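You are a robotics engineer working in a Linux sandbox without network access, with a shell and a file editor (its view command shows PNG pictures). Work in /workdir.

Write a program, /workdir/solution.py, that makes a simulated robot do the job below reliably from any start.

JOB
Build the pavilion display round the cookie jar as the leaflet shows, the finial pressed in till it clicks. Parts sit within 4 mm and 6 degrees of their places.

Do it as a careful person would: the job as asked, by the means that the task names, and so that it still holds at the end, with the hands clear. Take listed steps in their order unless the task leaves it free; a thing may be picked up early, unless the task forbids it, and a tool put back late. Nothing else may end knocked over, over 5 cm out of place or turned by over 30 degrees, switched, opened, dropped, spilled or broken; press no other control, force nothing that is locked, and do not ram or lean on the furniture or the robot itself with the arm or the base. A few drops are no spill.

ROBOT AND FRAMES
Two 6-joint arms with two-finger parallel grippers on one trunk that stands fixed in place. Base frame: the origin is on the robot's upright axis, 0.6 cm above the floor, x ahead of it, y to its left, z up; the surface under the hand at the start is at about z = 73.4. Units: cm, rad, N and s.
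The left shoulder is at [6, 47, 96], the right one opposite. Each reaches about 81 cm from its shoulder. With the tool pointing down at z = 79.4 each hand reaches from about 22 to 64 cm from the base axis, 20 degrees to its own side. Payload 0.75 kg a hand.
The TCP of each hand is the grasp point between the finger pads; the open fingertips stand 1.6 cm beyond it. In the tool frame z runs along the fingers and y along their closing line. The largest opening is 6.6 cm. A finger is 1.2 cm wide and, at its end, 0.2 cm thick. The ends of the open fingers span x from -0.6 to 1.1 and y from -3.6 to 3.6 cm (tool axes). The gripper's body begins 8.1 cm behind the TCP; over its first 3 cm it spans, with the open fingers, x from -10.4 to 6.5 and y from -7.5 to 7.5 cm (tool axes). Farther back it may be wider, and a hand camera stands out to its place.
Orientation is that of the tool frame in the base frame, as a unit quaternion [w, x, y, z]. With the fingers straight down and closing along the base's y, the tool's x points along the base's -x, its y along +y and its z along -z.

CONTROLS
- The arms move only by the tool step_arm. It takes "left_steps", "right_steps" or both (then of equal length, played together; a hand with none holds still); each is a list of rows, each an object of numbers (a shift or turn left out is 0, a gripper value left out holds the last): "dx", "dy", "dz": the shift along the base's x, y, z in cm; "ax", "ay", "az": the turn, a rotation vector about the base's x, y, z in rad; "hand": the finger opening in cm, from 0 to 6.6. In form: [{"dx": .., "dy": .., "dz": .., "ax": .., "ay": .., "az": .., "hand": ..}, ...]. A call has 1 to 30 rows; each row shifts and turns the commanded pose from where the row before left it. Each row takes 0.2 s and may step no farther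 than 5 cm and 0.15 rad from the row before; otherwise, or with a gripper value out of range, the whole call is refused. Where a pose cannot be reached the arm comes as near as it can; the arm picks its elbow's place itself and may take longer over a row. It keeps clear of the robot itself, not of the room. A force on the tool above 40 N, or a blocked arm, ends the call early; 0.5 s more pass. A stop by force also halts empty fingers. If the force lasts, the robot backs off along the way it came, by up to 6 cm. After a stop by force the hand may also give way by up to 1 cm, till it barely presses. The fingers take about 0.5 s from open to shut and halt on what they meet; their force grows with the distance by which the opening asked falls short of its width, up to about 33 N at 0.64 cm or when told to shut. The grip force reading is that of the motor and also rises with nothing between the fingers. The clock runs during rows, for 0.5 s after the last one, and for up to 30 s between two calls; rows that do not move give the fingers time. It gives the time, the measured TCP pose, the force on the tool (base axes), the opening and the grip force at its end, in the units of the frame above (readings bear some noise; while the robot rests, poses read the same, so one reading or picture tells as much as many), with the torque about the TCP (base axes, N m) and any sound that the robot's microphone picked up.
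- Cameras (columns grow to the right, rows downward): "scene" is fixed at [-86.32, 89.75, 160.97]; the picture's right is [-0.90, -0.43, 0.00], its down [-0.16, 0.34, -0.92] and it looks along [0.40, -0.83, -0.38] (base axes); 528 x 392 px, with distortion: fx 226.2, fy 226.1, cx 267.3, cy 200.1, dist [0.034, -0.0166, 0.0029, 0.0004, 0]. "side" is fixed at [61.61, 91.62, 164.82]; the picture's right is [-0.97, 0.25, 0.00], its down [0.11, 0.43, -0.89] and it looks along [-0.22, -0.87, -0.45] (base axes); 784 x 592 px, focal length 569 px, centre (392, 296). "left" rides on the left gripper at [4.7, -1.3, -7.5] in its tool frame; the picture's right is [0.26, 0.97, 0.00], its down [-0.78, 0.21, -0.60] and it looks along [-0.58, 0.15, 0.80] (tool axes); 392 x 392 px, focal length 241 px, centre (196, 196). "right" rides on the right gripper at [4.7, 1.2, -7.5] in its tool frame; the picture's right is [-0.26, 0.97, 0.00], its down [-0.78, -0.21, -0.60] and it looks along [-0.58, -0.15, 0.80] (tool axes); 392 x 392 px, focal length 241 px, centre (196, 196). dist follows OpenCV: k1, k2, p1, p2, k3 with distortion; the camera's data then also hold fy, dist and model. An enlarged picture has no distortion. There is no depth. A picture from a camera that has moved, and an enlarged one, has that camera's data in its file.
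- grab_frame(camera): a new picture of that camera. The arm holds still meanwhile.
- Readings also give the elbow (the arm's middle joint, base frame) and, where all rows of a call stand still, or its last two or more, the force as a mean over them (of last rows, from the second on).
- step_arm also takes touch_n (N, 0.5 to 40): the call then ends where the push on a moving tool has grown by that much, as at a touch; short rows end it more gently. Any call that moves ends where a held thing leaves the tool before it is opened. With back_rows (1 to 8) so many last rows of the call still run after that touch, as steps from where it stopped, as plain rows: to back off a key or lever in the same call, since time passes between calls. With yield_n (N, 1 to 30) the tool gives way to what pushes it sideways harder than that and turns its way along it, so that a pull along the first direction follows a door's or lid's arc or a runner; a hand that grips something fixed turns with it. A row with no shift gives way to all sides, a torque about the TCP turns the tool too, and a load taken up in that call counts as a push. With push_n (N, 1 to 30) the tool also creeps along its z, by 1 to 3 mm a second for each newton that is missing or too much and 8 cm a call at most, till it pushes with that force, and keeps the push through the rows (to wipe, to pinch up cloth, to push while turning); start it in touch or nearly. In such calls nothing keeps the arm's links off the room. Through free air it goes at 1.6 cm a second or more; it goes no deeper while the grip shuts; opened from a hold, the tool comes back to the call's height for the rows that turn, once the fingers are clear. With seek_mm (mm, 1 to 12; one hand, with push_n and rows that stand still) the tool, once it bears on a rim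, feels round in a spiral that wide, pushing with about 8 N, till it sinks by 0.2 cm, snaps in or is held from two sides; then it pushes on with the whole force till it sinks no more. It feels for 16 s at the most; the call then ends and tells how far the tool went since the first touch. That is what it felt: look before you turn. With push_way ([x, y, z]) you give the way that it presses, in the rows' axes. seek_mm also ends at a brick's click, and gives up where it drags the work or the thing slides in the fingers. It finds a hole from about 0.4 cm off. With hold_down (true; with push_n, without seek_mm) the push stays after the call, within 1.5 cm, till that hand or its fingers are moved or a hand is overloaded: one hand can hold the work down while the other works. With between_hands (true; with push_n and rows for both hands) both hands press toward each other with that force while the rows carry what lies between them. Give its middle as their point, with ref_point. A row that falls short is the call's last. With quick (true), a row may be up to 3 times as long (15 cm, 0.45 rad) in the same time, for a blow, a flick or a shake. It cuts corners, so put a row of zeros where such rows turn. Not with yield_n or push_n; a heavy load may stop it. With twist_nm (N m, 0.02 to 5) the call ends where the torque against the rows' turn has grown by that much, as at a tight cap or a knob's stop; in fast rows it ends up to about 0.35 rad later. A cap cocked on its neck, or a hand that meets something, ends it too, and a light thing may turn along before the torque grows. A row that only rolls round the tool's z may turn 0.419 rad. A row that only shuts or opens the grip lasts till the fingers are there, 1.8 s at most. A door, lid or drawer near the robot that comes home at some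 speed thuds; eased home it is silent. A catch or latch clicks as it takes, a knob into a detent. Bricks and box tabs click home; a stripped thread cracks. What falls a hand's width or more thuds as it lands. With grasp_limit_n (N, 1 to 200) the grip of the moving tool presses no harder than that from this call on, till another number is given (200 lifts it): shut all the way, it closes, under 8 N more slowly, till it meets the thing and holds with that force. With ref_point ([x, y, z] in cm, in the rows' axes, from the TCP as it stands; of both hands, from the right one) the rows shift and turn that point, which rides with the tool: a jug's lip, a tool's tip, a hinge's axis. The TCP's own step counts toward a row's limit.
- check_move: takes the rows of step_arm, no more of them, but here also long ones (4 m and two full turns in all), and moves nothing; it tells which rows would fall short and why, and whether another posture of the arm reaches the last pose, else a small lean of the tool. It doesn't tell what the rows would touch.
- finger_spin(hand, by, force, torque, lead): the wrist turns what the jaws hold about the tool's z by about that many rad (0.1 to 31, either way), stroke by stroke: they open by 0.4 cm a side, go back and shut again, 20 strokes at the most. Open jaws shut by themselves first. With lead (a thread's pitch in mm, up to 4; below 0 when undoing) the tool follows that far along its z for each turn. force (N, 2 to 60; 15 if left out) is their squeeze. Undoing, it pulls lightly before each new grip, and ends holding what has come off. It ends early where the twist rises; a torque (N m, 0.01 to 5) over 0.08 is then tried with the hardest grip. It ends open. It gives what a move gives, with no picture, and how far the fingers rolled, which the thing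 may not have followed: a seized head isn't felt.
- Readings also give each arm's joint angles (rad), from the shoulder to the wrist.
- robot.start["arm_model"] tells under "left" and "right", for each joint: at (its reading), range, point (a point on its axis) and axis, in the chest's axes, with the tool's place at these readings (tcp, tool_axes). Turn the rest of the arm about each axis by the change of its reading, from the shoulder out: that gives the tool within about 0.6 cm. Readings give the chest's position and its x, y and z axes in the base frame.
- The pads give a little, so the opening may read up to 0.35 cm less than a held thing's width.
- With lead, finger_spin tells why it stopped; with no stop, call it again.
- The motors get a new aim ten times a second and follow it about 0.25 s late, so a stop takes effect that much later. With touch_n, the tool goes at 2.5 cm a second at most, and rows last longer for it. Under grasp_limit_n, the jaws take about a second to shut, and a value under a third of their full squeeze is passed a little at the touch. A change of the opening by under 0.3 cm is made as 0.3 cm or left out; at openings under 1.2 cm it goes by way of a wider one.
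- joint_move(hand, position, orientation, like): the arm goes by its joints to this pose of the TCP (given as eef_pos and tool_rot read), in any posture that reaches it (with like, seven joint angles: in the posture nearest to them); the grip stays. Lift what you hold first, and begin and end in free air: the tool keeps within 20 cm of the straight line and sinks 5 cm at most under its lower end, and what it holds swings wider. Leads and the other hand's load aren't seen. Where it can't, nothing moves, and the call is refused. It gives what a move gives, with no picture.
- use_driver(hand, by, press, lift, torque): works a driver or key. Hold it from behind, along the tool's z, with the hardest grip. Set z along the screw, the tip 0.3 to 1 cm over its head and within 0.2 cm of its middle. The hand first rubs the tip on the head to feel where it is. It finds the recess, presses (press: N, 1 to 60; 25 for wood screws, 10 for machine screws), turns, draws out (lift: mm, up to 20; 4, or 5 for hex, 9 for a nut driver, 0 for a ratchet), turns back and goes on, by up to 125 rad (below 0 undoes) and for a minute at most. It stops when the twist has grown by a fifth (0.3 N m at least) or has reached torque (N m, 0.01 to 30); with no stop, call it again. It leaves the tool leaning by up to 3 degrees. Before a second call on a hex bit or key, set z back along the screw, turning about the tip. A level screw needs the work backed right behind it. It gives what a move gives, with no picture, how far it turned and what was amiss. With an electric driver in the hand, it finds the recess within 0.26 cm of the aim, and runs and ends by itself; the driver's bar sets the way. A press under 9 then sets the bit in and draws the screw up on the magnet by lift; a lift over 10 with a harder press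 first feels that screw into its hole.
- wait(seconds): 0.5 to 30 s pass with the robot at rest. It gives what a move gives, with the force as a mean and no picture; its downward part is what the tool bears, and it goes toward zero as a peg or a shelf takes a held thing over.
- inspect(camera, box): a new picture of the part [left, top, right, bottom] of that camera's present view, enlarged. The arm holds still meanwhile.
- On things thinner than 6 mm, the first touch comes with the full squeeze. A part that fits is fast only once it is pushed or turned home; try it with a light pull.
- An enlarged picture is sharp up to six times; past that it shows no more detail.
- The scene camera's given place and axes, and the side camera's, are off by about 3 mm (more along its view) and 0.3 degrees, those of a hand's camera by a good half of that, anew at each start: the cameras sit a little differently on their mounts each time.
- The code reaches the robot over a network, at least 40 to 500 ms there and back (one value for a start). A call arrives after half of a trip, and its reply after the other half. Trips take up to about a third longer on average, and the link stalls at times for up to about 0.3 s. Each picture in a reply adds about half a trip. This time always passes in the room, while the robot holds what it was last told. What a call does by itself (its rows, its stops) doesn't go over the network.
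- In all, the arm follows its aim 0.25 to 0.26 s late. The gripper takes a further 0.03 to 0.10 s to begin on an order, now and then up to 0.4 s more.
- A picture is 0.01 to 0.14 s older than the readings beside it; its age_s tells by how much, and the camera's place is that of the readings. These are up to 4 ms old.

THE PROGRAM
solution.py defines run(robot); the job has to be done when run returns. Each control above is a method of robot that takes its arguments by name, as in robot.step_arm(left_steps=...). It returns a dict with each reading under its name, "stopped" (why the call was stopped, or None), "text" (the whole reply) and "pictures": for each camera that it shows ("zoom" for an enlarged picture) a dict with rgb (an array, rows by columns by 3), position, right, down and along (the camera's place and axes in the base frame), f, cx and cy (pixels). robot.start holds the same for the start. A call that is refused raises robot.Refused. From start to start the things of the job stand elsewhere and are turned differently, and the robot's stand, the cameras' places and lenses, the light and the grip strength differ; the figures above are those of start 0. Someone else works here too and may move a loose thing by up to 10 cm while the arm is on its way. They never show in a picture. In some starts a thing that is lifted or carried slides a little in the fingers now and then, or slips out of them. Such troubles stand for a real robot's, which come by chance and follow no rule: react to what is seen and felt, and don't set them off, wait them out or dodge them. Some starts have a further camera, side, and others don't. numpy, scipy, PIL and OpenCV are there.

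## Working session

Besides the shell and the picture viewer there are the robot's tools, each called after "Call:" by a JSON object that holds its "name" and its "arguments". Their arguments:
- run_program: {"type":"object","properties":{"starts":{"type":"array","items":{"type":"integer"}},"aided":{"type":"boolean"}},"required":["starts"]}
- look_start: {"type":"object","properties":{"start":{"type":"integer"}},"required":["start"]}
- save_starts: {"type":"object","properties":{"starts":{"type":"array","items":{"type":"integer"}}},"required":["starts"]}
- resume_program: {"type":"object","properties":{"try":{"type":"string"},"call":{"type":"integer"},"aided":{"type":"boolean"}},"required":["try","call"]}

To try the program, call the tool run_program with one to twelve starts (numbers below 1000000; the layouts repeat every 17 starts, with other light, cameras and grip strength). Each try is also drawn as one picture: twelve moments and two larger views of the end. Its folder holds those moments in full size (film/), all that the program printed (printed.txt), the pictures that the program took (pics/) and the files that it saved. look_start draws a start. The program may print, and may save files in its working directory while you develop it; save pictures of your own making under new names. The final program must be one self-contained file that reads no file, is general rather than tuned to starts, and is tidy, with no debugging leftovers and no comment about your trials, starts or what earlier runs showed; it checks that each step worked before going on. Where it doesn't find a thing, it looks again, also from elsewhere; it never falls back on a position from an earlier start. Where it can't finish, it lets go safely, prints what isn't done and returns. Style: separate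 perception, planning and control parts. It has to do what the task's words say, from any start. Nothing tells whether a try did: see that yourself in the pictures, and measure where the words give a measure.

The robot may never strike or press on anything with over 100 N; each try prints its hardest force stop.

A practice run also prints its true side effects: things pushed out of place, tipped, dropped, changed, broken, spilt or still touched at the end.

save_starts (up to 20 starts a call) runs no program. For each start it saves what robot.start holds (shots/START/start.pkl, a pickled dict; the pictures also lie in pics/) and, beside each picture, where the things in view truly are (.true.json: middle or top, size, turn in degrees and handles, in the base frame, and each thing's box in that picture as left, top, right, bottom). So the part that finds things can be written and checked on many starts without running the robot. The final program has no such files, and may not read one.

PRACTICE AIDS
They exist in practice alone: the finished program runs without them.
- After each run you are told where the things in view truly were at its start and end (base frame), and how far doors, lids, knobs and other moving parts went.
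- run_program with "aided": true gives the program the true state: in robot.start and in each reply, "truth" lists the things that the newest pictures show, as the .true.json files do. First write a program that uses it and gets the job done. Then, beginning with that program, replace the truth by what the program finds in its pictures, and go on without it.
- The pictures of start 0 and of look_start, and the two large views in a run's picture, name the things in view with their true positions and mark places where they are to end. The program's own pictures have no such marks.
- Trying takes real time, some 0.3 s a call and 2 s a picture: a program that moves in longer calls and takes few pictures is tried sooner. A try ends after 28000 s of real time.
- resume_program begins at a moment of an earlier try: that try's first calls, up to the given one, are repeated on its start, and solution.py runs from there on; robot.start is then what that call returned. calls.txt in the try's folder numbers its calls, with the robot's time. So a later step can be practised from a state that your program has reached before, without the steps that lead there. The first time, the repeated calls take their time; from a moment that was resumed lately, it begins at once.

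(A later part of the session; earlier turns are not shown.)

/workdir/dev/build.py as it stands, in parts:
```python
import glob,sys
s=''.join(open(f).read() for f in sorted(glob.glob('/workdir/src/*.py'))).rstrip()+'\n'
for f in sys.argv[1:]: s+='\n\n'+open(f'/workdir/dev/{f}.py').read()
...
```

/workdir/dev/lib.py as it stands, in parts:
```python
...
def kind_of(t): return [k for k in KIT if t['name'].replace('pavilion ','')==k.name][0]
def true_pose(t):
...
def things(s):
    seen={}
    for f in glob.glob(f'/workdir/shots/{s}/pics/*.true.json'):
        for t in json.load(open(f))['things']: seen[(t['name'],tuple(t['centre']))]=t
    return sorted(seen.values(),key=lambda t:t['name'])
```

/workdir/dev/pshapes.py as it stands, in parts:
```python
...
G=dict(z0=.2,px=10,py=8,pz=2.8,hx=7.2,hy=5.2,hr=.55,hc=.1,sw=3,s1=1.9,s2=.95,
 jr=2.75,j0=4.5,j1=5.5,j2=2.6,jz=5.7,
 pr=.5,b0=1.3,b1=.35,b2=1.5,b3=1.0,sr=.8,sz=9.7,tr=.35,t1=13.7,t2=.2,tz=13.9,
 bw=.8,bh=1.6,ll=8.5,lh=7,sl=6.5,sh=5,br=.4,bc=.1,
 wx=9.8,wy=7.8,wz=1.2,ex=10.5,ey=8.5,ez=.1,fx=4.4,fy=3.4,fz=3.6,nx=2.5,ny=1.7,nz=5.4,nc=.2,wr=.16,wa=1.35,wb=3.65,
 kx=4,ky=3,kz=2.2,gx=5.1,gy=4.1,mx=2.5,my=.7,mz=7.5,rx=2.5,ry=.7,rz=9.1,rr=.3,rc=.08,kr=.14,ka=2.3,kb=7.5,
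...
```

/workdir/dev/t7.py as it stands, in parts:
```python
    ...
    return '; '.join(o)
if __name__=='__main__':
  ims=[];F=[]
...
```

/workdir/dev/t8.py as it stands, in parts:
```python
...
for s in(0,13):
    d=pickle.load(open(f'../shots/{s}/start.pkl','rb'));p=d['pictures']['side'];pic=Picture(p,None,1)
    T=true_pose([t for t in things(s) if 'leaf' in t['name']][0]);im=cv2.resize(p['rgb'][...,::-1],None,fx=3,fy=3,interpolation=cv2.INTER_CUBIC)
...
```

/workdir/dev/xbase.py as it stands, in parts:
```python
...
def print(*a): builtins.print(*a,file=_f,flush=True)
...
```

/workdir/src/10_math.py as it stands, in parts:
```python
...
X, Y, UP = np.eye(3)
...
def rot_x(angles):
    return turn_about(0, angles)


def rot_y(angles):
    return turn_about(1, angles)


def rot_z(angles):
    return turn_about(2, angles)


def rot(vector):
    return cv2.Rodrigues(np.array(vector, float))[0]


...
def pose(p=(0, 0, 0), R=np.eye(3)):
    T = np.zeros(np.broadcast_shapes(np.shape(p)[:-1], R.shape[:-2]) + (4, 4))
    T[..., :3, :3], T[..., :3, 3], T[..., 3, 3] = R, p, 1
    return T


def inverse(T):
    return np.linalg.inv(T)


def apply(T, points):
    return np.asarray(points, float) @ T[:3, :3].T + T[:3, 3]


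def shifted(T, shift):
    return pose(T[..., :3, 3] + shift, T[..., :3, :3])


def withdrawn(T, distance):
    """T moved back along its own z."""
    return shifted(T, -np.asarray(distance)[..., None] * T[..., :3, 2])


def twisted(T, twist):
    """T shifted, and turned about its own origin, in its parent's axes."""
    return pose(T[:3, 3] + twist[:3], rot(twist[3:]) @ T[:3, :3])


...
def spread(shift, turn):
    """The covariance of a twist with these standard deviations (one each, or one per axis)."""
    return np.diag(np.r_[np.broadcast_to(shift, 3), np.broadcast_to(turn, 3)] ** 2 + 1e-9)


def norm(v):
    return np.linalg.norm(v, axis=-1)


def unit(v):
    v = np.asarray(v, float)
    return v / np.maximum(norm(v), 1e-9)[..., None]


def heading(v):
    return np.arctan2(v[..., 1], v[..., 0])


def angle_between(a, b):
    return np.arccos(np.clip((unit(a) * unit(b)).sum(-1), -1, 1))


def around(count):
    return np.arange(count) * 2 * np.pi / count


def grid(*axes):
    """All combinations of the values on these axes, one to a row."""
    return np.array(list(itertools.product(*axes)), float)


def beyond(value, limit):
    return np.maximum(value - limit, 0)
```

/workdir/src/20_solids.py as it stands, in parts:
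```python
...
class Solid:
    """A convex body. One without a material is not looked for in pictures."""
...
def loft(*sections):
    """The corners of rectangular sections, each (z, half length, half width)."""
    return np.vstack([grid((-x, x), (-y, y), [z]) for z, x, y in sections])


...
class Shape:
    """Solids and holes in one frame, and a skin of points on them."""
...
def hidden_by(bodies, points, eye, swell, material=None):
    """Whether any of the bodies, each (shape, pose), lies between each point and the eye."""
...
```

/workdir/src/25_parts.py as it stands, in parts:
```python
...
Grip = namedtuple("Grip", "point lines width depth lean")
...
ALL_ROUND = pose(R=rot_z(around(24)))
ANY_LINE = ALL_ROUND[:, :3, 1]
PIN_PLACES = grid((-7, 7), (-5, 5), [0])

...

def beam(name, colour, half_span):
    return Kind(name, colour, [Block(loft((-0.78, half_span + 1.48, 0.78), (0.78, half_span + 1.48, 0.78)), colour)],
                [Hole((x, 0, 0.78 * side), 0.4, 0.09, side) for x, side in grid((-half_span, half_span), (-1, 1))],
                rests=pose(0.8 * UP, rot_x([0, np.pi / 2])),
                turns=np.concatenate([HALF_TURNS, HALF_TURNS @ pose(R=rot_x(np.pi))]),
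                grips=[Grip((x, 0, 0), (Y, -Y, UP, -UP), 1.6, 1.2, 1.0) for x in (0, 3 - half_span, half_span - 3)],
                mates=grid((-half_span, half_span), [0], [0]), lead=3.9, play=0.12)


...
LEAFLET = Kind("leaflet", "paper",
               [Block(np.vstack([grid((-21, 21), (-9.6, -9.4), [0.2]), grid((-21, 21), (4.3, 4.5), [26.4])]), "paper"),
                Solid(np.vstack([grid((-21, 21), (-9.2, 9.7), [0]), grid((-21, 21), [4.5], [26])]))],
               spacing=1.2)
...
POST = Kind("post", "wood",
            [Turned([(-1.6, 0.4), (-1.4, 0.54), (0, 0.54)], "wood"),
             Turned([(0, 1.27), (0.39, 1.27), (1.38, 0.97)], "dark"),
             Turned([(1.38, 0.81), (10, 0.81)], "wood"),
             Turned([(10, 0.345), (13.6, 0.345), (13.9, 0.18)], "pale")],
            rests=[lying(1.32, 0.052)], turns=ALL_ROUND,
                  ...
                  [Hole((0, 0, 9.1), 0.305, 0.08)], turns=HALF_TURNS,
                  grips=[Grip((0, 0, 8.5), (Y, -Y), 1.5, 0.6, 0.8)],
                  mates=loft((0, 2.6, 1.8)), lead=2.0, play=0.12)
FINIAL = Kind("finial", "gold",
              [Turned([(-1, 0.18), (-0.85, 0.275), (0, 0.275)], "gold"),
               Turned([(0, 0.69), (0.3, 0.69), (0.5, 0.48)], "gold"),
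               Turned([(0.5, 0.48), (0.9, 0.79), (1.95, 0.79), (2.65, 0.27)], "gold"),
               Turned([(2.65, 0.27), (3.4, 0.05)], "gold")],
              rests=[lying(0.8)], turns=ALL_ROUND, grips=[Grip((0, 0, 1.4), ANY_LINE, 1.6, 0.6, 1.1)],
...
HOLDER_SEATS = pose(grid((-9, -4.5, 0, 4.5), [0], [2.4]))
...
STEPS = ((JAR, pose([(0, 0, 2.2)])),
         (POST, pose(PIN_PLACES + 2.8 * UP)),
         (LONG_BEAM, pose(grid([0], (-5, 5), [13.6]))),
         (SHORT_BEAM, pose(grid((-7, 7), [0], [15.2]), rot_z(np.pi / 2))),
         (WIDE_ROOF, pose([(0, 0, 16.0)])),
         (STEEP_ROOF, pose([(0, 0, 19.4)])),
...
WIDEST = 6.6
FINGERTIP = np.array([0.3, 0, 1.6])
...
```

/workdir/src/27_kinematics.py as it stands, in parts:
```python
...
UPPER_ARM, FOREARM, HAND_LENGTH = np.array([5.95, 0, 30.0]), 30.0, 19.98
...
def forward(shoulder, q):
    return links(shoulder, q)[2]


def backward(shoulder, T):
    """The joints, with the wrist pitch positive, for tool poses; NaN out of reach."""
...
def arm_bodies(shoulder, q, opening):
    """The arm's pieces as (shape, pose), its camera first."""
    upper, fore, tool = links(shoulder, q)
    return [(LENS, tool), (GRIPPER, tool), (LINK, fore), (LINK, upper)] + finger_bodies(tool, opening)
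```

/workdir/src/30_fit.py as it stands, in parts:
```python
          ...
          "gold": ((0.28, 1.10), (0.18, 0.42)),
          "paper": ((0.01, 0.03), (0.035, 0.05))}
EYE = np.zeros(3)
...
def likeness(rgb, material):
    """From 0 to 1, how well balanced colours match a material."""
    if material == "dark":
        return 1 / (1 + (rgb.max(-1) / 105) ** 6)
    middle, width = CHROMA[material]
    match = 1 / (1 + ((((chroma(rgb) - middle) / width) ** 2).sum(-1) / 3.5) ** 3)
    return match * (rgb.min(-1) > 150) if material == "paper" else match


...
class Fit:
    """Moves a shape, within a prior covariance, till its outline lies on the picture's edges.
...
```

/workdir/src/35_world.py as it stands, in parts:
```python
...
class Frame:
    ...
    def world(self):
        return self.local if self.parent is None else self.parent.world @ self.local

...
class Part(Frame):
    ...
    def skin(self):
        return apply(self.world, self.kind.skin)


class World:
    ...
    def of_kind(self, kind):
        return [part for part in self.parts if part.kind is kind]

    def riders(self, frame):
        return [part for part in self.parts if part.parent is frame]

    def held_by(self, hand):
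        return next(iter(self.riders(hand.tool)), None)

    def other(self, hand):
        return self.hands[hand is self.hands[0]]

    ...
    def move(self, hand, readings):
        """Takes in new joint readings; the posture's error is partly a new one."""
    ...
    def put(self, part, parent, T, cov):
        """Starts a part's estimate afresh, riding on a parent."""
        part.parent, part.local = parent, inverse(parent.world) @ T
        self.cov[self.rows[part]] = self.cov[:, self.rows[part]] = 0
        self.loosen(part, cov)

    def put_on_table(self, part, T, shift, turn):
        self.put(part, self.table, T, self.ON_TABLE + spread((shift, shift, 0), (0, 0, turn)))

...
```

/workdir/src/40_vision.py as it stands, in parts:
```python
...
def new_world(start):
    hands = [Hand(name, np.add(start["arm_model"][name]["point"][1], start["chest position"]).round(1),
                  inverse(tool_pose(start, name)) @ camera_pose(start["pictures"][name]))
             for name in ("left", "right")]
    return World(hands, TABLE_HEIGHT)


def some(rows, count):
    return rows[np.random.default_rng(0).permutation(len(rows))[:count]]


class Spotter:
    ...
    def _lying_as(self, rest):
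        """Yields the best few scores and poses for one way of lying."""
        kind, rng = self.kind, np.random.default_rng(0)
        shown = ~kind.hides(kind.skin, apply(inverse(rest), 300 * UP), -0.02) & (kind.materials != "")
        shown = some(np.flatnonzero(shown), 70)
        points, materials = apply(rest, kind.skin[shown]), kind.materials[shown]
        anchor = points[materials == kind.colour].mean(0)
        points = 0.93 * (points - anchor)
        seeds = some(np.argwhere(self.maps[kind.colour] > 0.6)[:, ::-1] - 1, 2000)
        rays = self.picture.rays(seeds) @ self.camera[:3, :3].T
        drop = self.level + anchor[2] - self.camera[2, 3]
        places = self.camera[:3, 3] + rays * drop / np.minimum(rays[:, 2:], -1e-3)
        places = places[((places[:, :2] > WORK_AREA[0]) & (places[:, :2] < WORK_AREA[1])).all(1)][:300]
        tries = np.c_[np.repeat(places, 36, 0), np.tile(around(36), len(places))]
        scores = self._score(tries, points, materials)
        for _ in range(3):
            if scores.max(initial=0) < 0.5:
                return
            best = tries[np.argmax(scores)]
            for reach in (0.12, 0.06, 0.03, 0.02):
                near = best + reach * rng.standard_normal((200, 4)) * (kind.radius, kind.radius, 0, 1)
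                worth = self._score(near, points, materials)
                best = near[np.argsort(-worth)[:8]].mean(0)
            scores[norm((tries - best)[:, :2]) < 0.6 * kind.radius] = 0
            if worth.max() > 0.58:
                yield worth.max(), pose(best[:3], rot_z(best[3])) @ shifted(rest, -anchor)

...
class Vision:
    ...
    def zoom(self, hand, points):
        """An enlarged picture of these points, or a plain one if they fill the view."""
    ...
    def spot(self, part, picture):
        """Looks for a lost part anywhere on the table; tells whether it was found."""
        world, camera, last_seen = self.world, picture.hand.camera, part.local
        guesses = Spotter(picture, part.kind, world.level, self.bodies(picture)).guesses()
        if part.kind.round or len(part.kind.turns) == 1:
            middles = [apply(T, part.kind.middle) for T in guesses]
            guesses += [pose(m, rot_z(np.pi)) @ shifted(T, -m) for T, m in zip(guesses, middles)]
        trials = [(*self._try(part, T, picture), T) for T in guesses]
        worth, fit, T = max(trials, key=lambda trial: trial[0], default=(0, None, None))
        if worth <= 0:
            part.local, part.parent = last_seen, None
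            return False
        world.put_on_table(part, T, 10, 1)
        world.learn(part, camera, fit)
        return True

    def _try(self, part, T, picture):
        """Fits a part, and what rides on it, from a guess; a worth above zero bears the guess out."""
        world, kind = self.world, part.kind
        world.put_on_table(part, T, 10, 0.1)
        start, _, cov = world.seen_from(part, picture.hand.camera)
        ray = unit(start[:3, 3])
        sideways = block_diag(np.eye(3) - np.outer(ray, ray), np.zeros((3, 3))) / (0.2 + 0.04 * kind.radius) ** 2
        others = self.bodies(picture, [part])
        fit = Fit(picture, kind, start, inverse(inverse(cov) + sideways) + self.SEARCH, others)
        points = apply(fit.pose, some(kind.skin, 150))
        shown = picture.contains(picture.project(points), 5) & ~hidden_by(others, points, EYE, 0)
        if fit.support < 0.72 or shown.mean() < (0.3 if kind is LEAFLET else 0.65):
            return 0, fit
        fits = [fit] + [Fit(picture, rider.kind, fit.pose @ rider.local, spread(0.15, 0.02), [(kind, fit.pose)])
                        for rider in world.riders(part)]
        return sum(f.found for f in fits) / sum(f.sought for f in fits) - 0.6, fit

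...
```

View /workdir/pics/m.png

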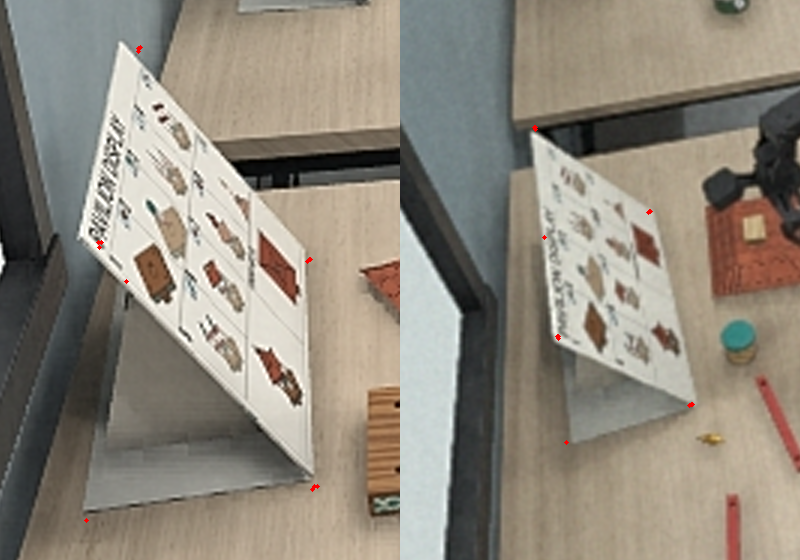

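```bash
cd /workdir && cat > dev/ed.py <<'E'
import glob
def sub(a,b,n=1):
    hits=[f for f in glob.glob('/workdir/src/*.py') if a in open(f).read()]
    assert len(hits)==1,(len(hits),a[:70])
    s=open(hits[0]).read();assert s.count(a)==n,(s.count(a),a[:70]);open(hits[0],'w').write(s.replace(a,b))
def between(a,z,b):
    "replace from the start of a up to (not including) z"
    hits=[f for f in glob.glob('/workdir/src/*.py') if a in open(f).read()]
    assert len(hits)==1,(len(hits),a[:70])
    s=open(hits[0]).read();assert s.count(a)==1,a;i=s.index(a);j=s.index(z,i+1) if z else len(s);open(hits[0],'w').write(s[:i]+b+s[j:])
E
cd dev && python - <<'E'
from ed import *
sub('grid((-21, 21), (-9.6, -9.4), [0.2]), grid((-21, 21), (4.3, 4.5), [26.4])','grid((-21, 21), (-9.6, -9.3), [0.1]), grid((-21, 21), (5.8, 6.1), [26.4])')
sub('grid((-21, 21), [4.5], [26])','grid((-21, 21), [6], [26])')
sub('"paper": ((0.01, 0.03), (0.035, 0.05))','"paper": ((0.02, 0.025), (0.035, 0.04))')
sub('(rgb.min(-1) > 150)','(rgb.min(-1) > 170)')
sub('if worth.max() > 0.58:','if worth.max() > 0.53:')
sub('''        trials = [(*self._try(part, T, picture), T) for T in guesses]
''','''        trials, closeups = [], {}
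        for T in guesses:
            middle = apply(T, part.kind.middle).round()
            if part.kind.radius < 3 and tuple(middle) not in closeups:
                closeups[tuple(middle)] = self.zoom(picture.hand, middle + 3.5 * ANY_LINE)
            trials.append((*self._try(part, T, closeups.get(tuple(middle), picture)), T))
''')
sub('return sum(f.found for f in fits) / sum(f.sought for f in fits) - 0.6, fit','return fit.found - 0.7 * fit.sought + sum(f.found for f in riders), fit')
sub('''        fits = [fit] + [Fit(picture, rider.kind, fit.pose @ rider.local, spread(0.15, 0.02), [(kind, fit.pose)])
                        for rider in world.riders(part)]''','''        riders = [Fit(picture, rider.kind, fit.pose @ rider.local, spread(0.15, 0.02), [(kind, fit.pose)])
                  for rider in world.riders(part)]''')
E
python t7.py '010_start*' | grep -v '^  '
```

```text
../runs/010_start0/log.pklTraceback (most recent call last):
  File "/workdir/dev/t7.py", line 26, in <module>
    v.review(pic);ims.append(draw(pic,F,1.5))
    ~~~~~~~~^^^^^
  File "/workdir/src/40_vision.py", line 198, in review
    self.spot(part, picture)
    ~~~~~~~~~^^^^^^^^^^^^^^^
  File "/workdir/src/40_vision.py", line 164, in spot
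    closeups[tuple(middle)] = self.zoom(picture.hand, middle + 3.5 * ANY_LINE)
                              ~~~~~~~~~^^^^^^^^^^^^^^^^^^^^^^^^^^^^^^^^^^^^^^^
  File "/workdir/src/40_vision.py", line 105, in zoom
    whole = Picture(self.robot.start["pictures"][hand.name], hand, 1)
                    ^^^^^^^^^^^^^^^^
AttributeError: 'R' object has no attribute 'start'
```

```bash
cd /workdir && cat > src/50_space.py <<'E'
# =============================================================================
# Planning: postures, clearances, routes and viewpoints
# =============================================================================

PARKED = np.array([0, -0.65, 2.0, 0, 1.6, 0])
LOWEST_JOINTS = np.array([-1.9, -1.2, 0.58, -2.6, 0.3, -2.85])
HIGHEST_JOINTS = np.array([1.9, 1.195, 2.8, 2.6, 2.1, 2.85])
TRAVEL_GAP, ARM_GAP = 2.5, 3.5


def strain(hand, q):
    """How awkward postures are: infinite out of reach, near a limit or near a straight wrist."""
    _, lift, elbow, forearm, pitch, roll = np.moveaxis(q, -1, 0)
    cost = ((beyond(1.15, elbow) / 0.35) ** 2 + (beyond(elbow, 2.4) / 0.3) ** 2 + (beyond(lift, 1.05) / 0.1) ** 2
            + (beyond(0.7, pitch) / 0.3) ** 2 + (beyond(pitch, 1.85) / 0.2) ** 2 + 0.15 * forearm ** 2 + 0.1 * roll ** 2)
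    readings = q - hand.offsets
    return np.where(((readings > LOWEST_JOINTS) & (readings < HIGHEST_JOINTS)).all(-1), cost, np.inf)


def cheapest(costs, surcharge, most):
    """The index of the least cost once a slow surcharge is added, or None; it tries at most so many."""
    best, least = None, np.inf
    for k in np.argsort(costs)[:most]:
        if costs[k] >= least:
            break
        total = costs[k] + surcharge(k)
        if total < least:
            best, least = k, total
    return best


class Room:
    """The table and the bodies, each (shape, pose), that an arm has to keep clear of."""

    def __init__(self, level, things, arm=()):
        self.level = level
        self.clouds = [(apply(T, shape.skin), extra) for bodies, extra in ((things, 0), (arm, ARM_GAP))
                       for shape, T in bodies]
        self.lows = np.array([points.min(0) - extra for points, extra in self.clouds]).reshape(-1, 3)
        self.highs = np.array([points.max(0) + extra for points, extra in self.clouds]).reshape(-1, 3)

    def gap(self, bodies, most=TRAVEL_GAP):
        """The least distance of these bodies from the room, capped at most."""
        for shape, T in bodies:
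            corners = apply(T, shape.corners)
            most = min(most, corners[:, 2].min() - self.level)
            near = ((self.lows < corners.max(0) + most) & (self.highs > corners.min(0) - most)).all(1)
            for points, extra in itertools.compress(self.clouds, near):
                most = shape.gap((points - T[:3, 3]) @ T[:3, :3], most + extra) - extra
        return most


def straight(hand, q, shift):
    """Joints that carry the tool along a line from the posture q, drawn in where that is out of reach."""
    T = shifted(forward(hand.shoulder, q), np.linspace(0 * shift, shift, int(norm(shift) / 1.5) + 2))
    wrist = withdrawn(T, HAND_LENGTH)[:, :3, 3] - hand.shoulder
    return backward(hand.shoulder, shifted(T, -unit(wrist) * beyond(norm(wrist), max(58.5, norm(wrist[0])))[:, None]))


def route(world, hand, goal):
    """A clear path of joints up, across and down to the goal, as low as may be; None if there is none."""
    load = world.held_by(hand)
    room = Room(world.level, world.things([load]), world.other(hand).bodies())

    def bodies(q):
        arm = arm_bodies(hand.shoulder, q, hand.opening)
        return arm + ([(load.kind, arm[0][1] @ load.local)] if load else [])

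    def rise(q, height):
        lowest = min(apply(T, shape.corners)[:, 2].min() for shape, T in bodies(q))
        return straight(hand, q, beyond(world.level + height, lowest) * UP)

    def clear(path, needed):
        return all(room.gap(bodies(q)) >= needed for q in some(path, len(path)))

    margins = [room.gap(bodies(q)) for q in (hand.joints, goal)]
    for turn in (None, PARKED):
        for height in range(5, 46, 4):
            up, down = rise(hand.joints, height), rise(goal, height)
            stops = [up[-1], down[-1]] if turn is None else [up[-1], turn, down[-1]]
            across = np.vstack([np.linspace(a, b, int(np.abs(b - a) @ (30, 30, 22, 10, 12, 6)) + 2)
                                for a, b in zip(stops, stops[1:])])
            path = np.vstack([up, across, down[::-1]])
            if ((path[:, 4] > 0.15) & (path[:, 4] - hand.offsets[4] < 2.17)).all() and (
                    np.abs(path - hand.offsets)[:, [3, 5]].max() < 3.02 and clear(across[2:-2], 0.9 * TRAVEL_GAP)
                    and all(clear(leg, 0.7 * min(m, 1.5) - 0.1) for leg, m in zip((up[1:], down[1:]), margins))):
                return path
    return None


def survey_postures(hand):
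    """High postures from which a hand's camera sees all of its side of the table."""
    near, far, out = PARKED, np.array([0, -0.15, 1.5, 0, 1.4, 0]), np.array([0, 0.25, 1.05, 0, 1.75, 0])
    views = {"right": [(near, -0.3, 0), (near, 0.35, 0), (near, 1.0, 0), (far, 0.9, 0), (far, 0.35, 0),
                       (far, -0.15, 0), (out, 0.2, -1.4), (out, 0.9, 1.6)],
             "left": [(near, -0.35, 0), (near, -1.0, 0), (far, -0.9, 0), (far, -0.35, 0),
                      (out, -0.3, 1.3), (out, -0.95, -1.7)]}
    return [posture + (waist, 0, 0, 0, 0, roll) for posture, waist, roll in views[hand.name]]


def viewpoint(world, hand, points, distance, elevation, subjects=(), busy=(), across=None):
    """A posture from which a hand's camera has a clear view of points on the subjects, or None.

    It keeps clear of the busy arm's bodies and, where it can, looks square to the heading across.
    """
    tries = grid(around(24), elevation + np.array([-0.15, 0, 0.2, 0.45]),
                 distance * np.array([0.8, 1, 1.25, 1.6, 2.0]), around(8))
    eyes = pose(points.mean(0), rot_z(tries[:, 0]) @ rot_y(np.pi / 2 + tries[:, 1]) @ rot_z(tries[:, 3]))
    eyes = withdrawn(eyes, tries[:, 2])
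    q = backward(hand.shoulder, eyes @ inverse(hand.camera.local @ pose(R=rot_x(0.33))))
    costs = (0.4 * strain(hand, q) + 3 * np.abs(tries[:, 1] - elevation) + 2.5 * np.abs(np.log(tries[:, 2] / distance))
             + 0.15 * np.nan_to_num(norm(q - hand.joints)))
    if across is not None:
        costs += 1.5 * np.cos(tries[:, 0] - across) ** 2
    room, blockers = Room(world.level + 1, world.things(), busy), world.things(subjects) + list(busy)

    def surcharge(k):
        if room.gap(arm_bodies(hand.shoulder, q[k], WIDEST), 3) < 3:
            return np.inf
        return 5 * hidden_by(blockers, points, eyes[k, :3, 3], 0).mean()

    best = cheapest(costs, surcharge, 300)
    return None if best is None else q[best]


E
cat > src/55_moves.py <<'E'
# =============================================================================
# Planning: which hand takes which part how, and where it puts it
# =============================================================================

# grasp: the tool in the part's frame. width: of the part there. place: where the part goes, in the
# frame of base. cost: of this move and of all that must follow it.
Move = namedtuple("Move", "cost hand part grasp width base place")
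# The shut fingertips come down on a part at the pose tool, in the part's frame, and draw it along.
Stroke = namedtuple("Stroke", "hand part tool shift")

RELAY_COST, OPENING_SPARE = 3.0, 2.2


def standoff(kind):
    """How far back along the tool the fingers are well clear of a part."""
    return 9.5 if kind is POST else 5.0


def grasps(kind, T):
    """Poses of the tool in the frame of a part that lies at T, with their widths and costs."""
    up, found = T[2, :3], []
    floor = (kind.corners @ up).min() + 0.27
    for rank, grip in enumerate(kind.grips):
        for y, lean in itertools.product(grip.lines, 0.15 * np.arange(-8, 9)):
            if abs(y @ up) < 0.4 and abs(lean) <= grip.lean:
                z = rot(y * lean) @ unit((up @ y) * y - up)
                tip = grip.point + grip.depth * z
                tip -= z * beyond(floor + 0.5 * abs(np.sin(lean)), tip @ up) / np.cos(lean)
                found.append((pose(tip, np.c_[np.cross(y, z), y, z]) @ pose(-FINGERTIP), grip.width, 0.8 * (rank > 0)))
    return [np.array(column) for column in zip(*found)]


def tool_costs(hand, tools):
    lean = angle_between(tools[..., :3, 2], -UP)
    return np.where(lean < 1.65, strain(hand, backward(hand.shoulder, tools)) + 1.2 * lean ** 2, np.inf)


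def crowding(world, hand, part, place, grasp, width):
    """The cost of the gripper's nearness to things while it is round a part at a place."""
    tool, opening = place @ grasp, min(width + OPENING_SPARE, WIDEST)
    q = backward(hand.shoulder, np.array([tool, withdrawn(tool, 2.5), withdrawn(tool, standoff(part.kind)),
                                          shifted(tool, (part.kind.lead + 3) * UP)]))
    if np.isinf(strain(hand, q)).any():
        return np.inf
    at, near, off, _ = (arm_bodies(hand.shoulder, joints, opening) for joints in q)
    room = Room(-np.inf, world.things([part]))
    gap = min(room.gap(at + near, 1.2), room.gap(off, 1.5) - 0.3)
    if gap < 0.25 or Room(world.level, [(part.kind, place)]).gap(at) < 0.15:
        return np.inf
    return 3 * (1.2 - gap) ** 2


def footprints(world, skip):
    return cKDTree(np.vstack([part.skin[:, :2] for part in world.parts if part.known and part not in skip]))


def free_places(world, part, bounds):
    """Poses on the table, within the bounds, where a part could lie as it lies now."""
    kind = part.kind
    lying_now = kind.resting(part.world, world.level)
    lying_now = shifted(lying_now, -apply(lying_now, kind.middle) * (1, 1, 0))
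    tries = grid(np.arange(*bounds[:, 0], 3), np.arange(*bounds[:, 1], 3), [0], around(16))
    places = pose(tries[:, :3], rot_z(tries[:, 3])) @ lying_now
    outline = np.c_[np.vstack([some(kind.corners, 16), some(kind.skin, 16)]), np.ones(min(len(kind.corners), 16) + 16)]
    outline = (outline @ places.transpose(0, 2, 1))[..., :2]
    space = footprints(world, [part]).query(outline, distance_upper_bound=4)[0].min(1)
    keep = (space > 1.8) & ((outline > bounds[0]) & (outline < bounds[1])).all((1, 2))
    return places[keep], 0.4 * beyond(4, space[keep])


def empty_seats(world, base, seats):
    taken = [part.local[:3, 3] for part in world.riders(base)]
    return [seat for seat in seats if all(norm(seat[:3, 3] - p) > 1 for p in taken)]


class Journey:
    """The cheapest way to bring a part to one of some goals, setting it down up to twice on the way.

    Its table holds a cost for each hand, place and grasp. Places that look alike share a station.
    Crowding is slow to work out, so it is added only for entries that the cheapest way uses.
    """

    def __init__(self, world, part, base, goals, bounds):
        self.world, self.part, kind = world, part, part.kind
        self.grasps, self.widths, extra = grasps(kind, part.world)
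        alike = kind.turns[part.world[2, :3] @ kind.turns[:, :3, :3] @ part.world[2, :3] > 0.98]
        stations = [(None, part.world @ alike, 0), (base, goals, 0)]
        if kind is POST:
            stations += [(world.holder, world.holder.world @ seat @ kind.turns, 1)
                         for seat in empty_seats(world, world.holder, HOLDER_SEATS) if world.holder.known]
        if part.parent is world.table:
            stations += [(world.table, [T], cost) for T, cost in zip(*free_places(world, part, bounds))]
        self.bases, places, costs = zip(*stations)
        self.places = np.concatenate(places)
        self.station = np.repeat(np.arange(len(places)), [len(p) for p in places])
        self.table = np.array([tool_costs(hand, self.places[:, None] @ self.grasps) for hand in world.hands])
        self.table += np.array(costs)[self.station, None] + np.where(self.station == 1, 1.5, 0.5)[:, None] * extra

    def first_move(self):
        checked = set()
        for _ in range(500):
            cost, entries = self._cheapest()
            if np.isinf(cost):
                break
            if checked.issuperset(entries):
                return self._move(cost, *entries[:2])
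            for hand, place, grasp in set(entries) - checked:
                self.table[hand, place, grasp] += crowding(self.world, self.world.hands[hand], self.part,
                                                           self.places[place], self.grasps[grasp], self.widths[grasp])
            checked.update(entries)
        return None

    def _cheapest(self):
        """The least cost, and the table's entries for each picking up and setting down."""
        firsts = np.flatnonzero(np.diff(self.station, prepend=-1))
        onward, legs = np.where(self.station == 1, 0, np.inf), []
        for _ in range(3):
            setting = self.table + onward[:, None]
            picking = self.table + setting.min(1, keepdims=True)
            legs.append((picking, setting))
            onward = RELAY_COST + np.minimum.reduceat(picking.min((0, 2)), firsts)
            onward = np.r_[np.inf, 0, onward[2:]][self.station]
        station, entries = 0, []
        while station != 1 and legs:
            picking, setting = legs.pop()
            here = picking[:, self.station == station]
            hand, place, grasp = np.unravel_index(np.argmin(here), here.shape)
            entries += [(hand, firsts[station] + place, grasp), (hand, np.argmin(setting[hand, :, grasp]), grasp)]
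            cost = here.min() if len(entries) == 2 else cost
            station = self.station[entries[-1][1]]
        return cost, entries

    def _move(self, cost, picking, setting):
        (hand, start, grasp), (_, end, _) = picking, setting
        turn, base = inverse(self.part.world) @ self.places[start], self.bases[self.station[end]]
        return Move(cost, self.world.hands[hand], self.part, turn @ self.grasps[grasp], self.widths[grasp],
                    base, inverse(base.world) @ self.places[end] @ inverse(turn))


def next_move(world, parts, seat, bounds):
    """The first move of the best way to bring any of these parts to a seat on the plinth."""
    moves = [Journey(world, part, world.plinth, world.plinth.world @ seat @ part.kind.turns, bounds).first_move()
             for part in parts]
    return min(filter(None, moves), key=lambda move: move.cost, default=None)


def best_stroke(world, part, options):
    """The best stroke among options, each (hand, where the fingertips bear, shift, cost); or None."""
    strokes, costs = [], []
    for (hand, tip, shift, cost), lean, askew in itertools.product(options, (0.3, 0.5, 0.7, 0.8, 0.9), (-0.4, 0, 0.4)):
        tool = pose(tip, rot_z(heading(tip - hand.shoulder) + askew) @ rot_y(np.pi - lean)) @ pose(-FINGERTIP - 0.5 * X)
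        strokes.append(Stroke(hand, part, tool, shift))
        costs.append(cost + tool_costs(hand, np.array([tool, shifted(tool, shift)])).max() + abs(askew))
    room = Room(world.level, world.things([part]))

    def surcharge(k):
        hand, _, tool, shift = strokes[k]
        gap = min(room.gap(arm_bodies(hand.shoulder, q, 0)) for q in straight(hand, backward(hand.shoulder, tool), shift))
        return 0 if gap > 0.6 else np.inf

    best = cheapest(costs, surcharge, 60)
    return None if best is None else strokes[best]._replace(tool=inverse(part.world) @ strokes[best].tool)


def beam_stroke(world, part):
    """A stroke on a far beam's back edge that draws it, or one end of it, toward an arm."""
    others, options = footprints(world, [part]), []
    for hand, share, length in itertools.product(world.hands, (-0.55, 0, 0.55), (5, 8)):
        tip = apply(part.world, share * part.kind.high[0] * X)
        inward = unit((hand.shoulder - tip) * (1, 1, 0))
        side = np.cross(UP, part.world[:3, 0])
        side *= np.sign(side @ inward)
        shift = length * unit(side + inward)
        moved = 1 + 0.4 * np.sign(share) * (2.5 * part.kind.skin[:, :1] / part.kind.high[0] - np.sign(share))
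        swept = np.vstack([part.skin + t * moved * shift for t in (0.3, 0.65, 1)])
        cost = 2 * beyond(1.5, others.query(swept[:, :2])[0].min()) + (share == 0) - 0.3 * length
        options.append((hand, tip - 1.4 * side + 0.5 * UP, shift, cost))
    return best_stroke(world, part, options)


def site_costs(world, sites):
    """For poses of the plinth, the cost of reaching the most awkward of its seats."""
    worst = np.zeros(len(sites))
    for kind, seats in STEPS:
        tools, _, extra = grasps(kind, kind.rests[0] if kind is FINIAL else pose())
        for seat in seats:
            places = sites[:, None, None] @ seat @ kind.turns[:, None] @ tools
            worst = np.maximum(worst, np.min([tool_costs(hand, places) + extra for hand in world.hands], (0, 2, 3)))
    return worst


def better_site(world):
    """A shift that brings the plinth's seats within easy reach, and the things in its way; or None."""
    plinth, easy = world.plinth, 3.0
    if site_costs(world, plinth.world[None])[0] < easy + 1:
        return None
    shifts = grid(np.arange(-18, 1, 2), np.arange(-18, 19, 2), [0])
    costs = 2 * beyond(site_costs(world, shifted(plinth.world, shifts)), easy - 1) + 0.15 * norm(shifts)

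    def in_the_way(shift):
        swept = sweep(plinth, shift)
        return [part for part in world.riders(world.table) if part is not plinth and swept.gap(part.skin, 1) < 0.8]

    best = cheapest(costs, lambda k: sum(2 if part.kind.grips else np.inf for part in in_the_way(shifts[k])), 200)
    return None if best is None or not shifts[best].any() else (shifts[best], in_the_way(shifts[best]))


def sweep(part, shift):
    corners = apply(part.world, part.kind.corners)
    return Shape([Solid(np.vstack([corners, corners + shift]))], spacing=3)


def plinth_stroke(world, shift):
    """A stroke from within the plinth's recess."""
    tip = apply(world.plinth.world, 2.2 * UP) + 0.8 * unit(shift)
    return best_stroke(world, world.plinth, [(hand, tip, shift, 0) for hand in world.hands])


def clearing_move(world, part, shift, bounds):
    """A move that takes a part out of the way of the plinth's shift."""
    swept = sweep(world.plinth, shift)
    goals = [T for T in free_places(world, part, bounds)[0] if swept.gap(apply(T, some(part.kind.skin, 60)), 6) > 5]
    return Journey(world, part, world.table, np.array(goals), bounds).first_move() if goals else None


E
cd dev && python - <<'E'
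from ed import *
sub('''

def beam(name''','''
    def resting(self, T, level):
        """The pose that a part comes to rest in when it is let go on the table at about T."""
        copy, rest = max(itertools.product(T @ self.turns, self.rests), key=lambda pair: pair[0][2, :3] @ pair[1][2, :3])
        M = copy[:3, :3] @ rest[:3, :3].T
        rest = pose(level * UP, rot_z(np.arctan2(M[1, 0] - M[0, 1], M[0, 0] + M[1, 1]))) @ rest
        return shifted(rest, (apply(T, self.middle) - apply(rest, self.middle)) * (1, 1, 0))


def beam(name''')
sub('ANY_LINE = ALL_ROUND[:, :3, 1]\n','')
sub('middle + 3.5 * ANY_LINE','middle + loft((0, 3.5, 3.5))')
sub('ANY_LINE','(Y, -Y)',3)
sub('Grip((0, 0, 8.5), (Y, -Y), 1.5, 0.6, 0.8)','Grip((0, 0, 8.5), (Y, -Y), 1.5, 0.7, 0.8)')
E
cat > psim.py <<'E'
from lib import *
def mkworld(s,seed=None):
    d=pickle.load(open(f'../shots/{s}/start.pkl','rb'));w=new_world(d);th=things(s)
    w.table.local=pose(true_pose([t for t in th if 'plinth' in t['name']][0])[2,3]*UP)
    for h in w.hands: w.move(h,PARKED)
    for t in th:
        k=kind_of(t)
        if k is POST: continue
        p=[p for p in w.of_kind(k) if not p.known][0];w.put_on_table(p,k.resting(true_pose(t),w.level),0,0)
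    lf=w.of_kind(LEAFLET)[0]
    if not lf.known:
        P=np.vstack([p.skin for p in w.parts if p.known]);x=P[np.abs(P[:,1]+45)<23,0].max()
        w.put_on_table(lf,pose([x+11.5,-45,w.level],rot_z(-np.pi/2)),0,0)
    return w
if __name__=='__main__':
  for s in map(int,sys.argv[1:]):
    w=mkworld(s);t0=time.time();o=[]
    P=np.vstack([p.skin for p in w.parts if p.known]);bounds=np.array([P.min(0),P.max(0)])[:,:2]
    def trav(h,T):
        q=backward(h.shoulder,T);r=route(w,h,q)
        if r is None:
            o.append('(park)')
            if route(w,w.other(h),PARKED) is None: o.append('NOPARK')
            w.move(w.other(h),PARKED)
            if route(w,h,q) is None: o.append('NOROUTE')
        w.move(h,q)
    def do(m):
        T=m.part.world@m.grasp;G=m.base.world@m.place;k=m.part.kind
        o.append(f"{k.name[:2]}:{m.hand.name[0]}{m.cost:.1f}({angle_between(T[:3,2],-UP):.1f}>{angle_between((G@m.grasp)[:3,2],-UP):.1f}){'' if m.base is w.plinth else '*'}")
        m.hand.opening=min(m.width+2.2,6.6);trav(m.hand,withdrawn(T,standoff(k)));w.move(m.hand,backward(m.hand.shoulder,T));w.put(m.part,m.hand.tool,m.part.world,w.IN_SEAT)
        w.move(m.hand,backward(m.hand.shoulder,shifted(T,(k.lead+1)*UP)));trav(m.hand,shifted(G@m.grasp,(k.lead+3)*UP))
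        if m.base is not w.table:
            oh=w.other(m.hand);oh.opening=6.6;busy=sum([arm_bodies(m.hand.shoulder,backward(m.hand.shoulder,x),4) for x in(G@m.grasp,shifted(G@m.grasp,(k.lead+3)*UP),withdrawn(G@m.grasp,standoff(k)))],[])
            q=viewpoint(w,oh,apply(G,some(k.skin,40)),28,.35,[m.part],busy)
            if q is None: o.append('NOVIEW')
            else:
                if route(w,oh,q) is None: o.append('NOVROUTE')
                w.move(oh,q)
        w.put(m.part,m.base,G,w.IN_SEAT);w.move(m.hand,backward(m.hand.shoulder,withdrawn(G@m.grasp,standoff(k))))
    o.append(f'site{site_costs(w,w.plinth.world[None])[0]:.1f}')
    b=better_site(w)
    if b:
        for p in b[1]:
            m=clearing_move(w,p,b[0],bounds)
            do(m) if m else o.append('NOCLEAR')
        o.append(f'DRAG{b[0][:2]} {bool(plinth_stroke(w,b[0]))}');w.plinth.local=shifted(w.plinth.local,b[0])
    for k,seats in STEPS:
        for seat in sorted(seats,key=lambda x:-min(norm((w.plinth.world@x)[:3,3]-h.shoulder) for h in w.hands)):
            for i in range(6):
                parts=[p for p in w.of_kind(k) if p.known and p.parent is not w.plinth]
                if not parts: o.append('none');break
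                m=next_move(w,parts,seat,bounds)
                if m is None:
                    st=beam_stroke(w,parts[0]) if 'beam' in k.name else None
                    if st is None: o.append(k.name+' STUCK');break
                    p=parts[0];tip=apply(p.world@st.tool,FINGERTIP);o.append(f'stroke{st.hand.name[0]}{norm(st.shift):.0f}@{st.tool[0,3]:.0f}')
                    c=apply(inverse(p.world),tip)*[1,0,0]
                    for j in range(20):
                        r=p.world[:3,:3]@c;d=st.shift/20;rho=p.kind.high[0]**2/4;om=np.cross(r,d)/(rho+r@r);p.local=twisted(p.local,np.r_[d-np.cross(om,r),om])
                    continue
                do(m)
                if m.base is w.plinth: break
    print(s,f'{time.time()-t0:.0f}s',' '.join(o),flush=True)
E
(python psim.py 0 2 4 6 8 10 12 14 16 > /tmp/a.txt 2>&1 &  python psim.py 1 3 5 7 9 11 13 15 >/tmp/b.txt 2>&1; wait); cat /tmp/a.txt /tmp/b.txt
```

```text
0 10s site0.3 co:r0.1(0.1>0.1) po:r0.1(0.1>0.1) (park) po:r0.1(0.1>0.1) (park) po:r0.4(0.3>0.3) (park) po:r1.0(0.5>0.5) (park) lo:r0.0(0.0>0.0) (park) lo:r5.9(0.6>0.6)* (park) lo:r0.1(0.1>0.1) sh:r0.4(0.1>0.1) (park) stroker8@4 sh:r1.0(0.5>0.4) (park) wi:r0.1(0.0>0.0) st:r0.3(0.0>0.0) finial STUCK
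2 14s siteinf st:r0.1(0.0>0.0)* lo:r1.6(0.5>0.5)* DRAG[-12.  -2.] True co:r0.1(0.1>0.1) po:r0.6(0.5>0.4) (park) po:r1.2(0.6>0.6) po:l2.5(0.8>0.8) po:r5.1(0.9>0.9) (park) lo:r7.0(0.5>0.5)* (park) lo:r3.2(0.8>0.8) lo:l4.4(0.1>0.1)* lo:r1.2(0.5>0.5) (park) sh:r1.5(0.3>0.3) NOVROUTE strokel8@4 sh:l4.0(0.5>0.5)* (park) sh:r0.1(0.1>0.1) (park) wi:r1.1(0.4>0.5) (park) st:r3.7(0.8>0.8) fi:r3.6(0.1>1.4)
4 11s site0.3 co:r0.0(0.0>0.0) po:r0.0(0.0>0.0) (park) po:r0.1(0.1>0.1) (park) NOPARK po:r0.5(0.3>0.3) (park) po:r1.4(0.5>0.4) (park) lo:l4.0(0.3>0.3)* lo:r0.3(0.3>0.3) (park) stroker8@-5 lo:r0.4(0.3>0.3) sh:r0.3(0.0>0.0) (park) sh:r4.1(0.6>0.6) (park) wi:r0.1(0.0>0.0) st:r0.4(0.1>0.1) fi:r2.2(0.6>1.0)
6 17s site0.3 co:r0.0(0.0>0.0) NOVROUTE po:l1.0(0.4>0.4) (park) po:r1.6(0.6>0.6) (park) po:l0.1(0.1>0.1) (park) po:l1.3(0.4>0.5) lo:l1.0(0.4>0.4) lo:l9.5(0.3>0.3)* lo:r2.7(0.5>0.4) (park) sh:l2.6(0.6>0.6) (park) sh:l4.3(0.6>0.6) wi:r0.9(0.1>0.1) (park) NOVROUTE st:r0.7(0.3>0.3) fi:l2.3(0.6>1.0) (park)
8 15s site1.1 co:r0.4(0.1>0.1) po:r2.3(0.8>0.7) po:l1.2(0.4>0.4) (park) po:r4.5(0.9>0.9) (park) po:l5.8(1.1>1.1) (park) lo:l4.5(0.1>0.1)* lo:r1.3(0.4>0.4) (park) lo:l5.2(0.8>0.7) (park) sh:l3.4(0.9>0.9) strokel8@-4 sh:l3.8(0.3>0.3)* sh:r0.1(0.0>0.0) (park) wi:r1.0(0.3>0.3) (park) st:r1.5(0.6>0.6) fi:l7.5(0.6>0.6)* fi:r2.6(0.3>1.3) (park)
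10 12s site0.3 co:r0.3(0.1>0.1) po:r0.1(0.1>0.1) po:r0.3(0.3>0.3) (park) po:r0.9(0.5>0.5) (park) po:r1.6(0.6>0.6) lo:r0.1(0.0>0.0) (park) lo:r3.2(0.6>0.6) (park) strokel5@4 sh:l4.1(0.5>0.5)* sh:r0.3(0.0>0.0) (park) NOROUTE stroker8@-4 sh:r0.8(0.3>0.3) wi:r0.2(0.0>0.0) st:r0.1(0.0>0.0) fi:l5.6(0.1>0.1)* fi:r2.5(0.6>1.0) (park)
12 13s site0.3 co:r0.0(0.0>0.0) po:r1.0(0.5>0.5) po:r2.3(0.6>0.6) po:l0.3(0.3>0.3) po:l3.7(1.1>1.1) lo:l3.1(0.7>0.7) strokel8@5 lo:l12.2(0.1>0.1)* lo:r5.7(0.5>0.4) (park) sh:l10.5(0.6>0.6)* sh:l3.7(0.9>0.9) (park) short beam STUCK wi:r0.2(0.0>0.0) (park) st:r0.3(0.1>0.1) finial STUCK
14 30s siteinf DRAG[-4.  0.] True co:r1.0(0.5>0.5) po:l1.6(0.6>0.6) (park) po:r1.8(0.6>0.6) (park) po:l0.3(0.1>0.1) po:l1.5(0.6>0.6) (park) lo:l6.7(0.1>0.1)* lo:r2.9(0.7>0.8) (park) lo:l2.9(0.5>0.5) (park) sh:l1.3(0.5>0.5) strokel8@3 sh:l5.2(0.5>0.5)* (park) sh:r1.1(0.4>0.5) (park) wi:r6.5(0.5>0.5)* wi:r2.1(0.8>0.8) (park) steep roof STUCK fi:r1.9(0.6>1.0)
16 45s site0.4 co:r1.0(0.5>0.5) po:r1.2(0.6>0.6) (park) NOPARK po:r2.5(0.8>0.8) po:l0.9(0.5>0.5) (park) po:r4.8(0.9>0.9) (park) lo:l6.0(0.5>0.5)* lo:r1.1(0.4>0.5) (park) lo:l8.0(0.1>0.1)* (park) lo:r2.9(0.5>0.5) (park) strokel8@4 strokel8@-4 sh:l8.8(0.1>0.1)* sh:r3.8(0.4>0.4) (park) strokel8@-4 sh:l5.4(0.3>0.3)* sh:l2.0(0.7>0.7) (park) wi:r0.3(0.1>0.1) (park) st:r0.6(0.3>0.3) finial STUCK
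1 11s site0.3 co:r0.1(0.1>0.1) po:r0.3(0.3>0.3) po:r1.1(0.4>0.5) po:l0.1(0.1>0.1) (park) po:l2.0(0.5>0.4) NOVROUTE stroker5@-5 lo:r8.3(0.5>0.5) (park) strokel5@5 lo:l9.8(0.7>0.8)* lo:r1.9(0.6>0.6) (park) NOPARK sh:l3.3(0.8>0.8) (park) strokel8@-4 sh:l0.8(0.4>0.5) wi:r0.2(0.0>0.0) (park) st:r0.2(0.0>0.0) fi:r2.3(0.6>1.0)
3 9s site1.6 co:r0.5(0.3>0.3) po:l2.3(0.6>0.6) (park) po:l0.7(0.3>0.3) po:r4.6(0.9>0.9) (park) po:l4.0(0.9>0.9) (park) NOROUTE lo:r4.3(0.7>0.8) (park) lo:l5.0(0.5>0.4)* lo:r0.8(0.1>0.1) (park) sh:l5.9(0.6>0.6) (park) short beam STUCK wi:r1.9(0.6>0.6) (park) st:r2.3(0.8>0.8) fi:r2.0(0.6>1.0)
5 17s site0.3 co:r0.1(0.1>0.1) po:r1.2(0.6>0.6) (park) po:l2.1(0.6>0.6) (park) po:r2.5(0.8>0.7) (park) po:r4.9(0.9>0.9) (park) NOVROUTE lo:l3.3(0.1>0.1)* (park) lo:r0.1(0.0>0.0) (park) long beam STUCK sh:l7.5(0.8>0.8)* sh:r0.2(0.0>0.0) (park) strokel8@4 sh:l3.5(0.3>0.3)* sh:r0.1(0.0>0.0) (park) wi:r0.2(0.0>0.0) (park) st:r0.2(0.0>0.0) finial STUCK
7 11s site1.3 co:r0.6(0.3>0.3) po:l1.5(0.6>0.6) (park) po:r2.1(0.6>0.6) (park) po:l0.1(0.1>0.1) (park) po:l1.5(0.5>0.5) (park) lo:l1.3(0.5>0.4) lo:l3.3(0.0>0.0)* lo:r0.2(0.1>0.1) (park) sh:l4.7(0.9>0.9) (park) strokel8@3 sh:l0.7(0.4>0.5) wi:r1.2(0.5>0.4) (park) st:r1.7(0.6>0.6) fi:l3.3(0.6>1.0) (park)
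9 14s site1.1 co:r0.5(0.1>0.1) po:r1.3(0.6>0.6) po:r0.2(0.3>0.3) po:r0.7(0.4>0.5) po:r1.8(0.6>0.6) (park) NOPARK lo:l6.0(0.1>0.1)* (park) lo:r2.3(0.6>0.6) (park) lo:l3.8(0.1>0.1)* lo:r0.2(0.1>0.1) (park) sh:l5.1(0.1>0.1)* (park) sh:r1.5(0.5>0.5) (park) strokel8@-4 sh:l4.2(0.4>0.5)* (park) sh:r0.3(0.1>0.1) (park) wi:r1.2(0.5>0.5) (park) st:r1.8(0.6>0.6) fi:l5.6(0.0>0.0)* fi:r2.4(0.6>1.0) (park)
11 16s site0.3 co:r0.1(0.1>0.1) po:r0.0(0.0>0.0) (park) po:r0.0(0.0>0.0) (park) po:r0.1(0.1>0.1) (park) po:r0.3(0.1>0.1) (park) NOPARK lo:r0.8(0.4>0.5) NOVROUTE lo:r3.0(0.6>0.6) (park) short beam STUCK short beam STUCK wi:r0.1(0.0>0.0) (park) st:r0.2(0.1>0.1) fi:l6.1(0.3>0.3)* fi:r2.3(0.6>1.0) (park)
13 10s site0.3 co:r0.0(0.0>0.0) po:r0.2(0.1>0.1) po:r0.4(0.3>0.3) (park) NOPARK po:r1.0(0.4>0.4) po:r1.8(0.6>0.6) (park) NOPARK lo:r0.2(0.0>0.0) lo:r5.3(0.8>0.7) sh:l3.1(0.0>0.0)* sh:r0.1(0.0>0.0) (park) sh:l4.3(0.5>0.5)* (park) sh:r0.1(0.0>0.0) (park) wi:r0.3(0.1>0.1) (park) NOVROUTE st:r0.1(0.1>0.1) none
15 16s site0.3 co:r0.1(0.1>0.1) po:r0.0(0.0>0.0) (park) po:r0.1(0.1>0.1) (park) po:r0.5(0.3>0.3) (park) po:r1.2(0.5>0.4) (park) lo:l3.9(0.1>0.1)* lo:r0.6(0.3>0.3) (park) lo:l3.9(0.3>0.3)* lo:r0.4(0.3>0.3) (park) sh:l4.4(0.3>0.3)* sh:r0.5(0.3>0.3) (park) sh:r5.7(0.8>0.8) (park) wi:r0.2(0.0>0.0) (park) st:r0.3(0.1>0.1) fi:r4.2(0.6>1.0) (park)
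```

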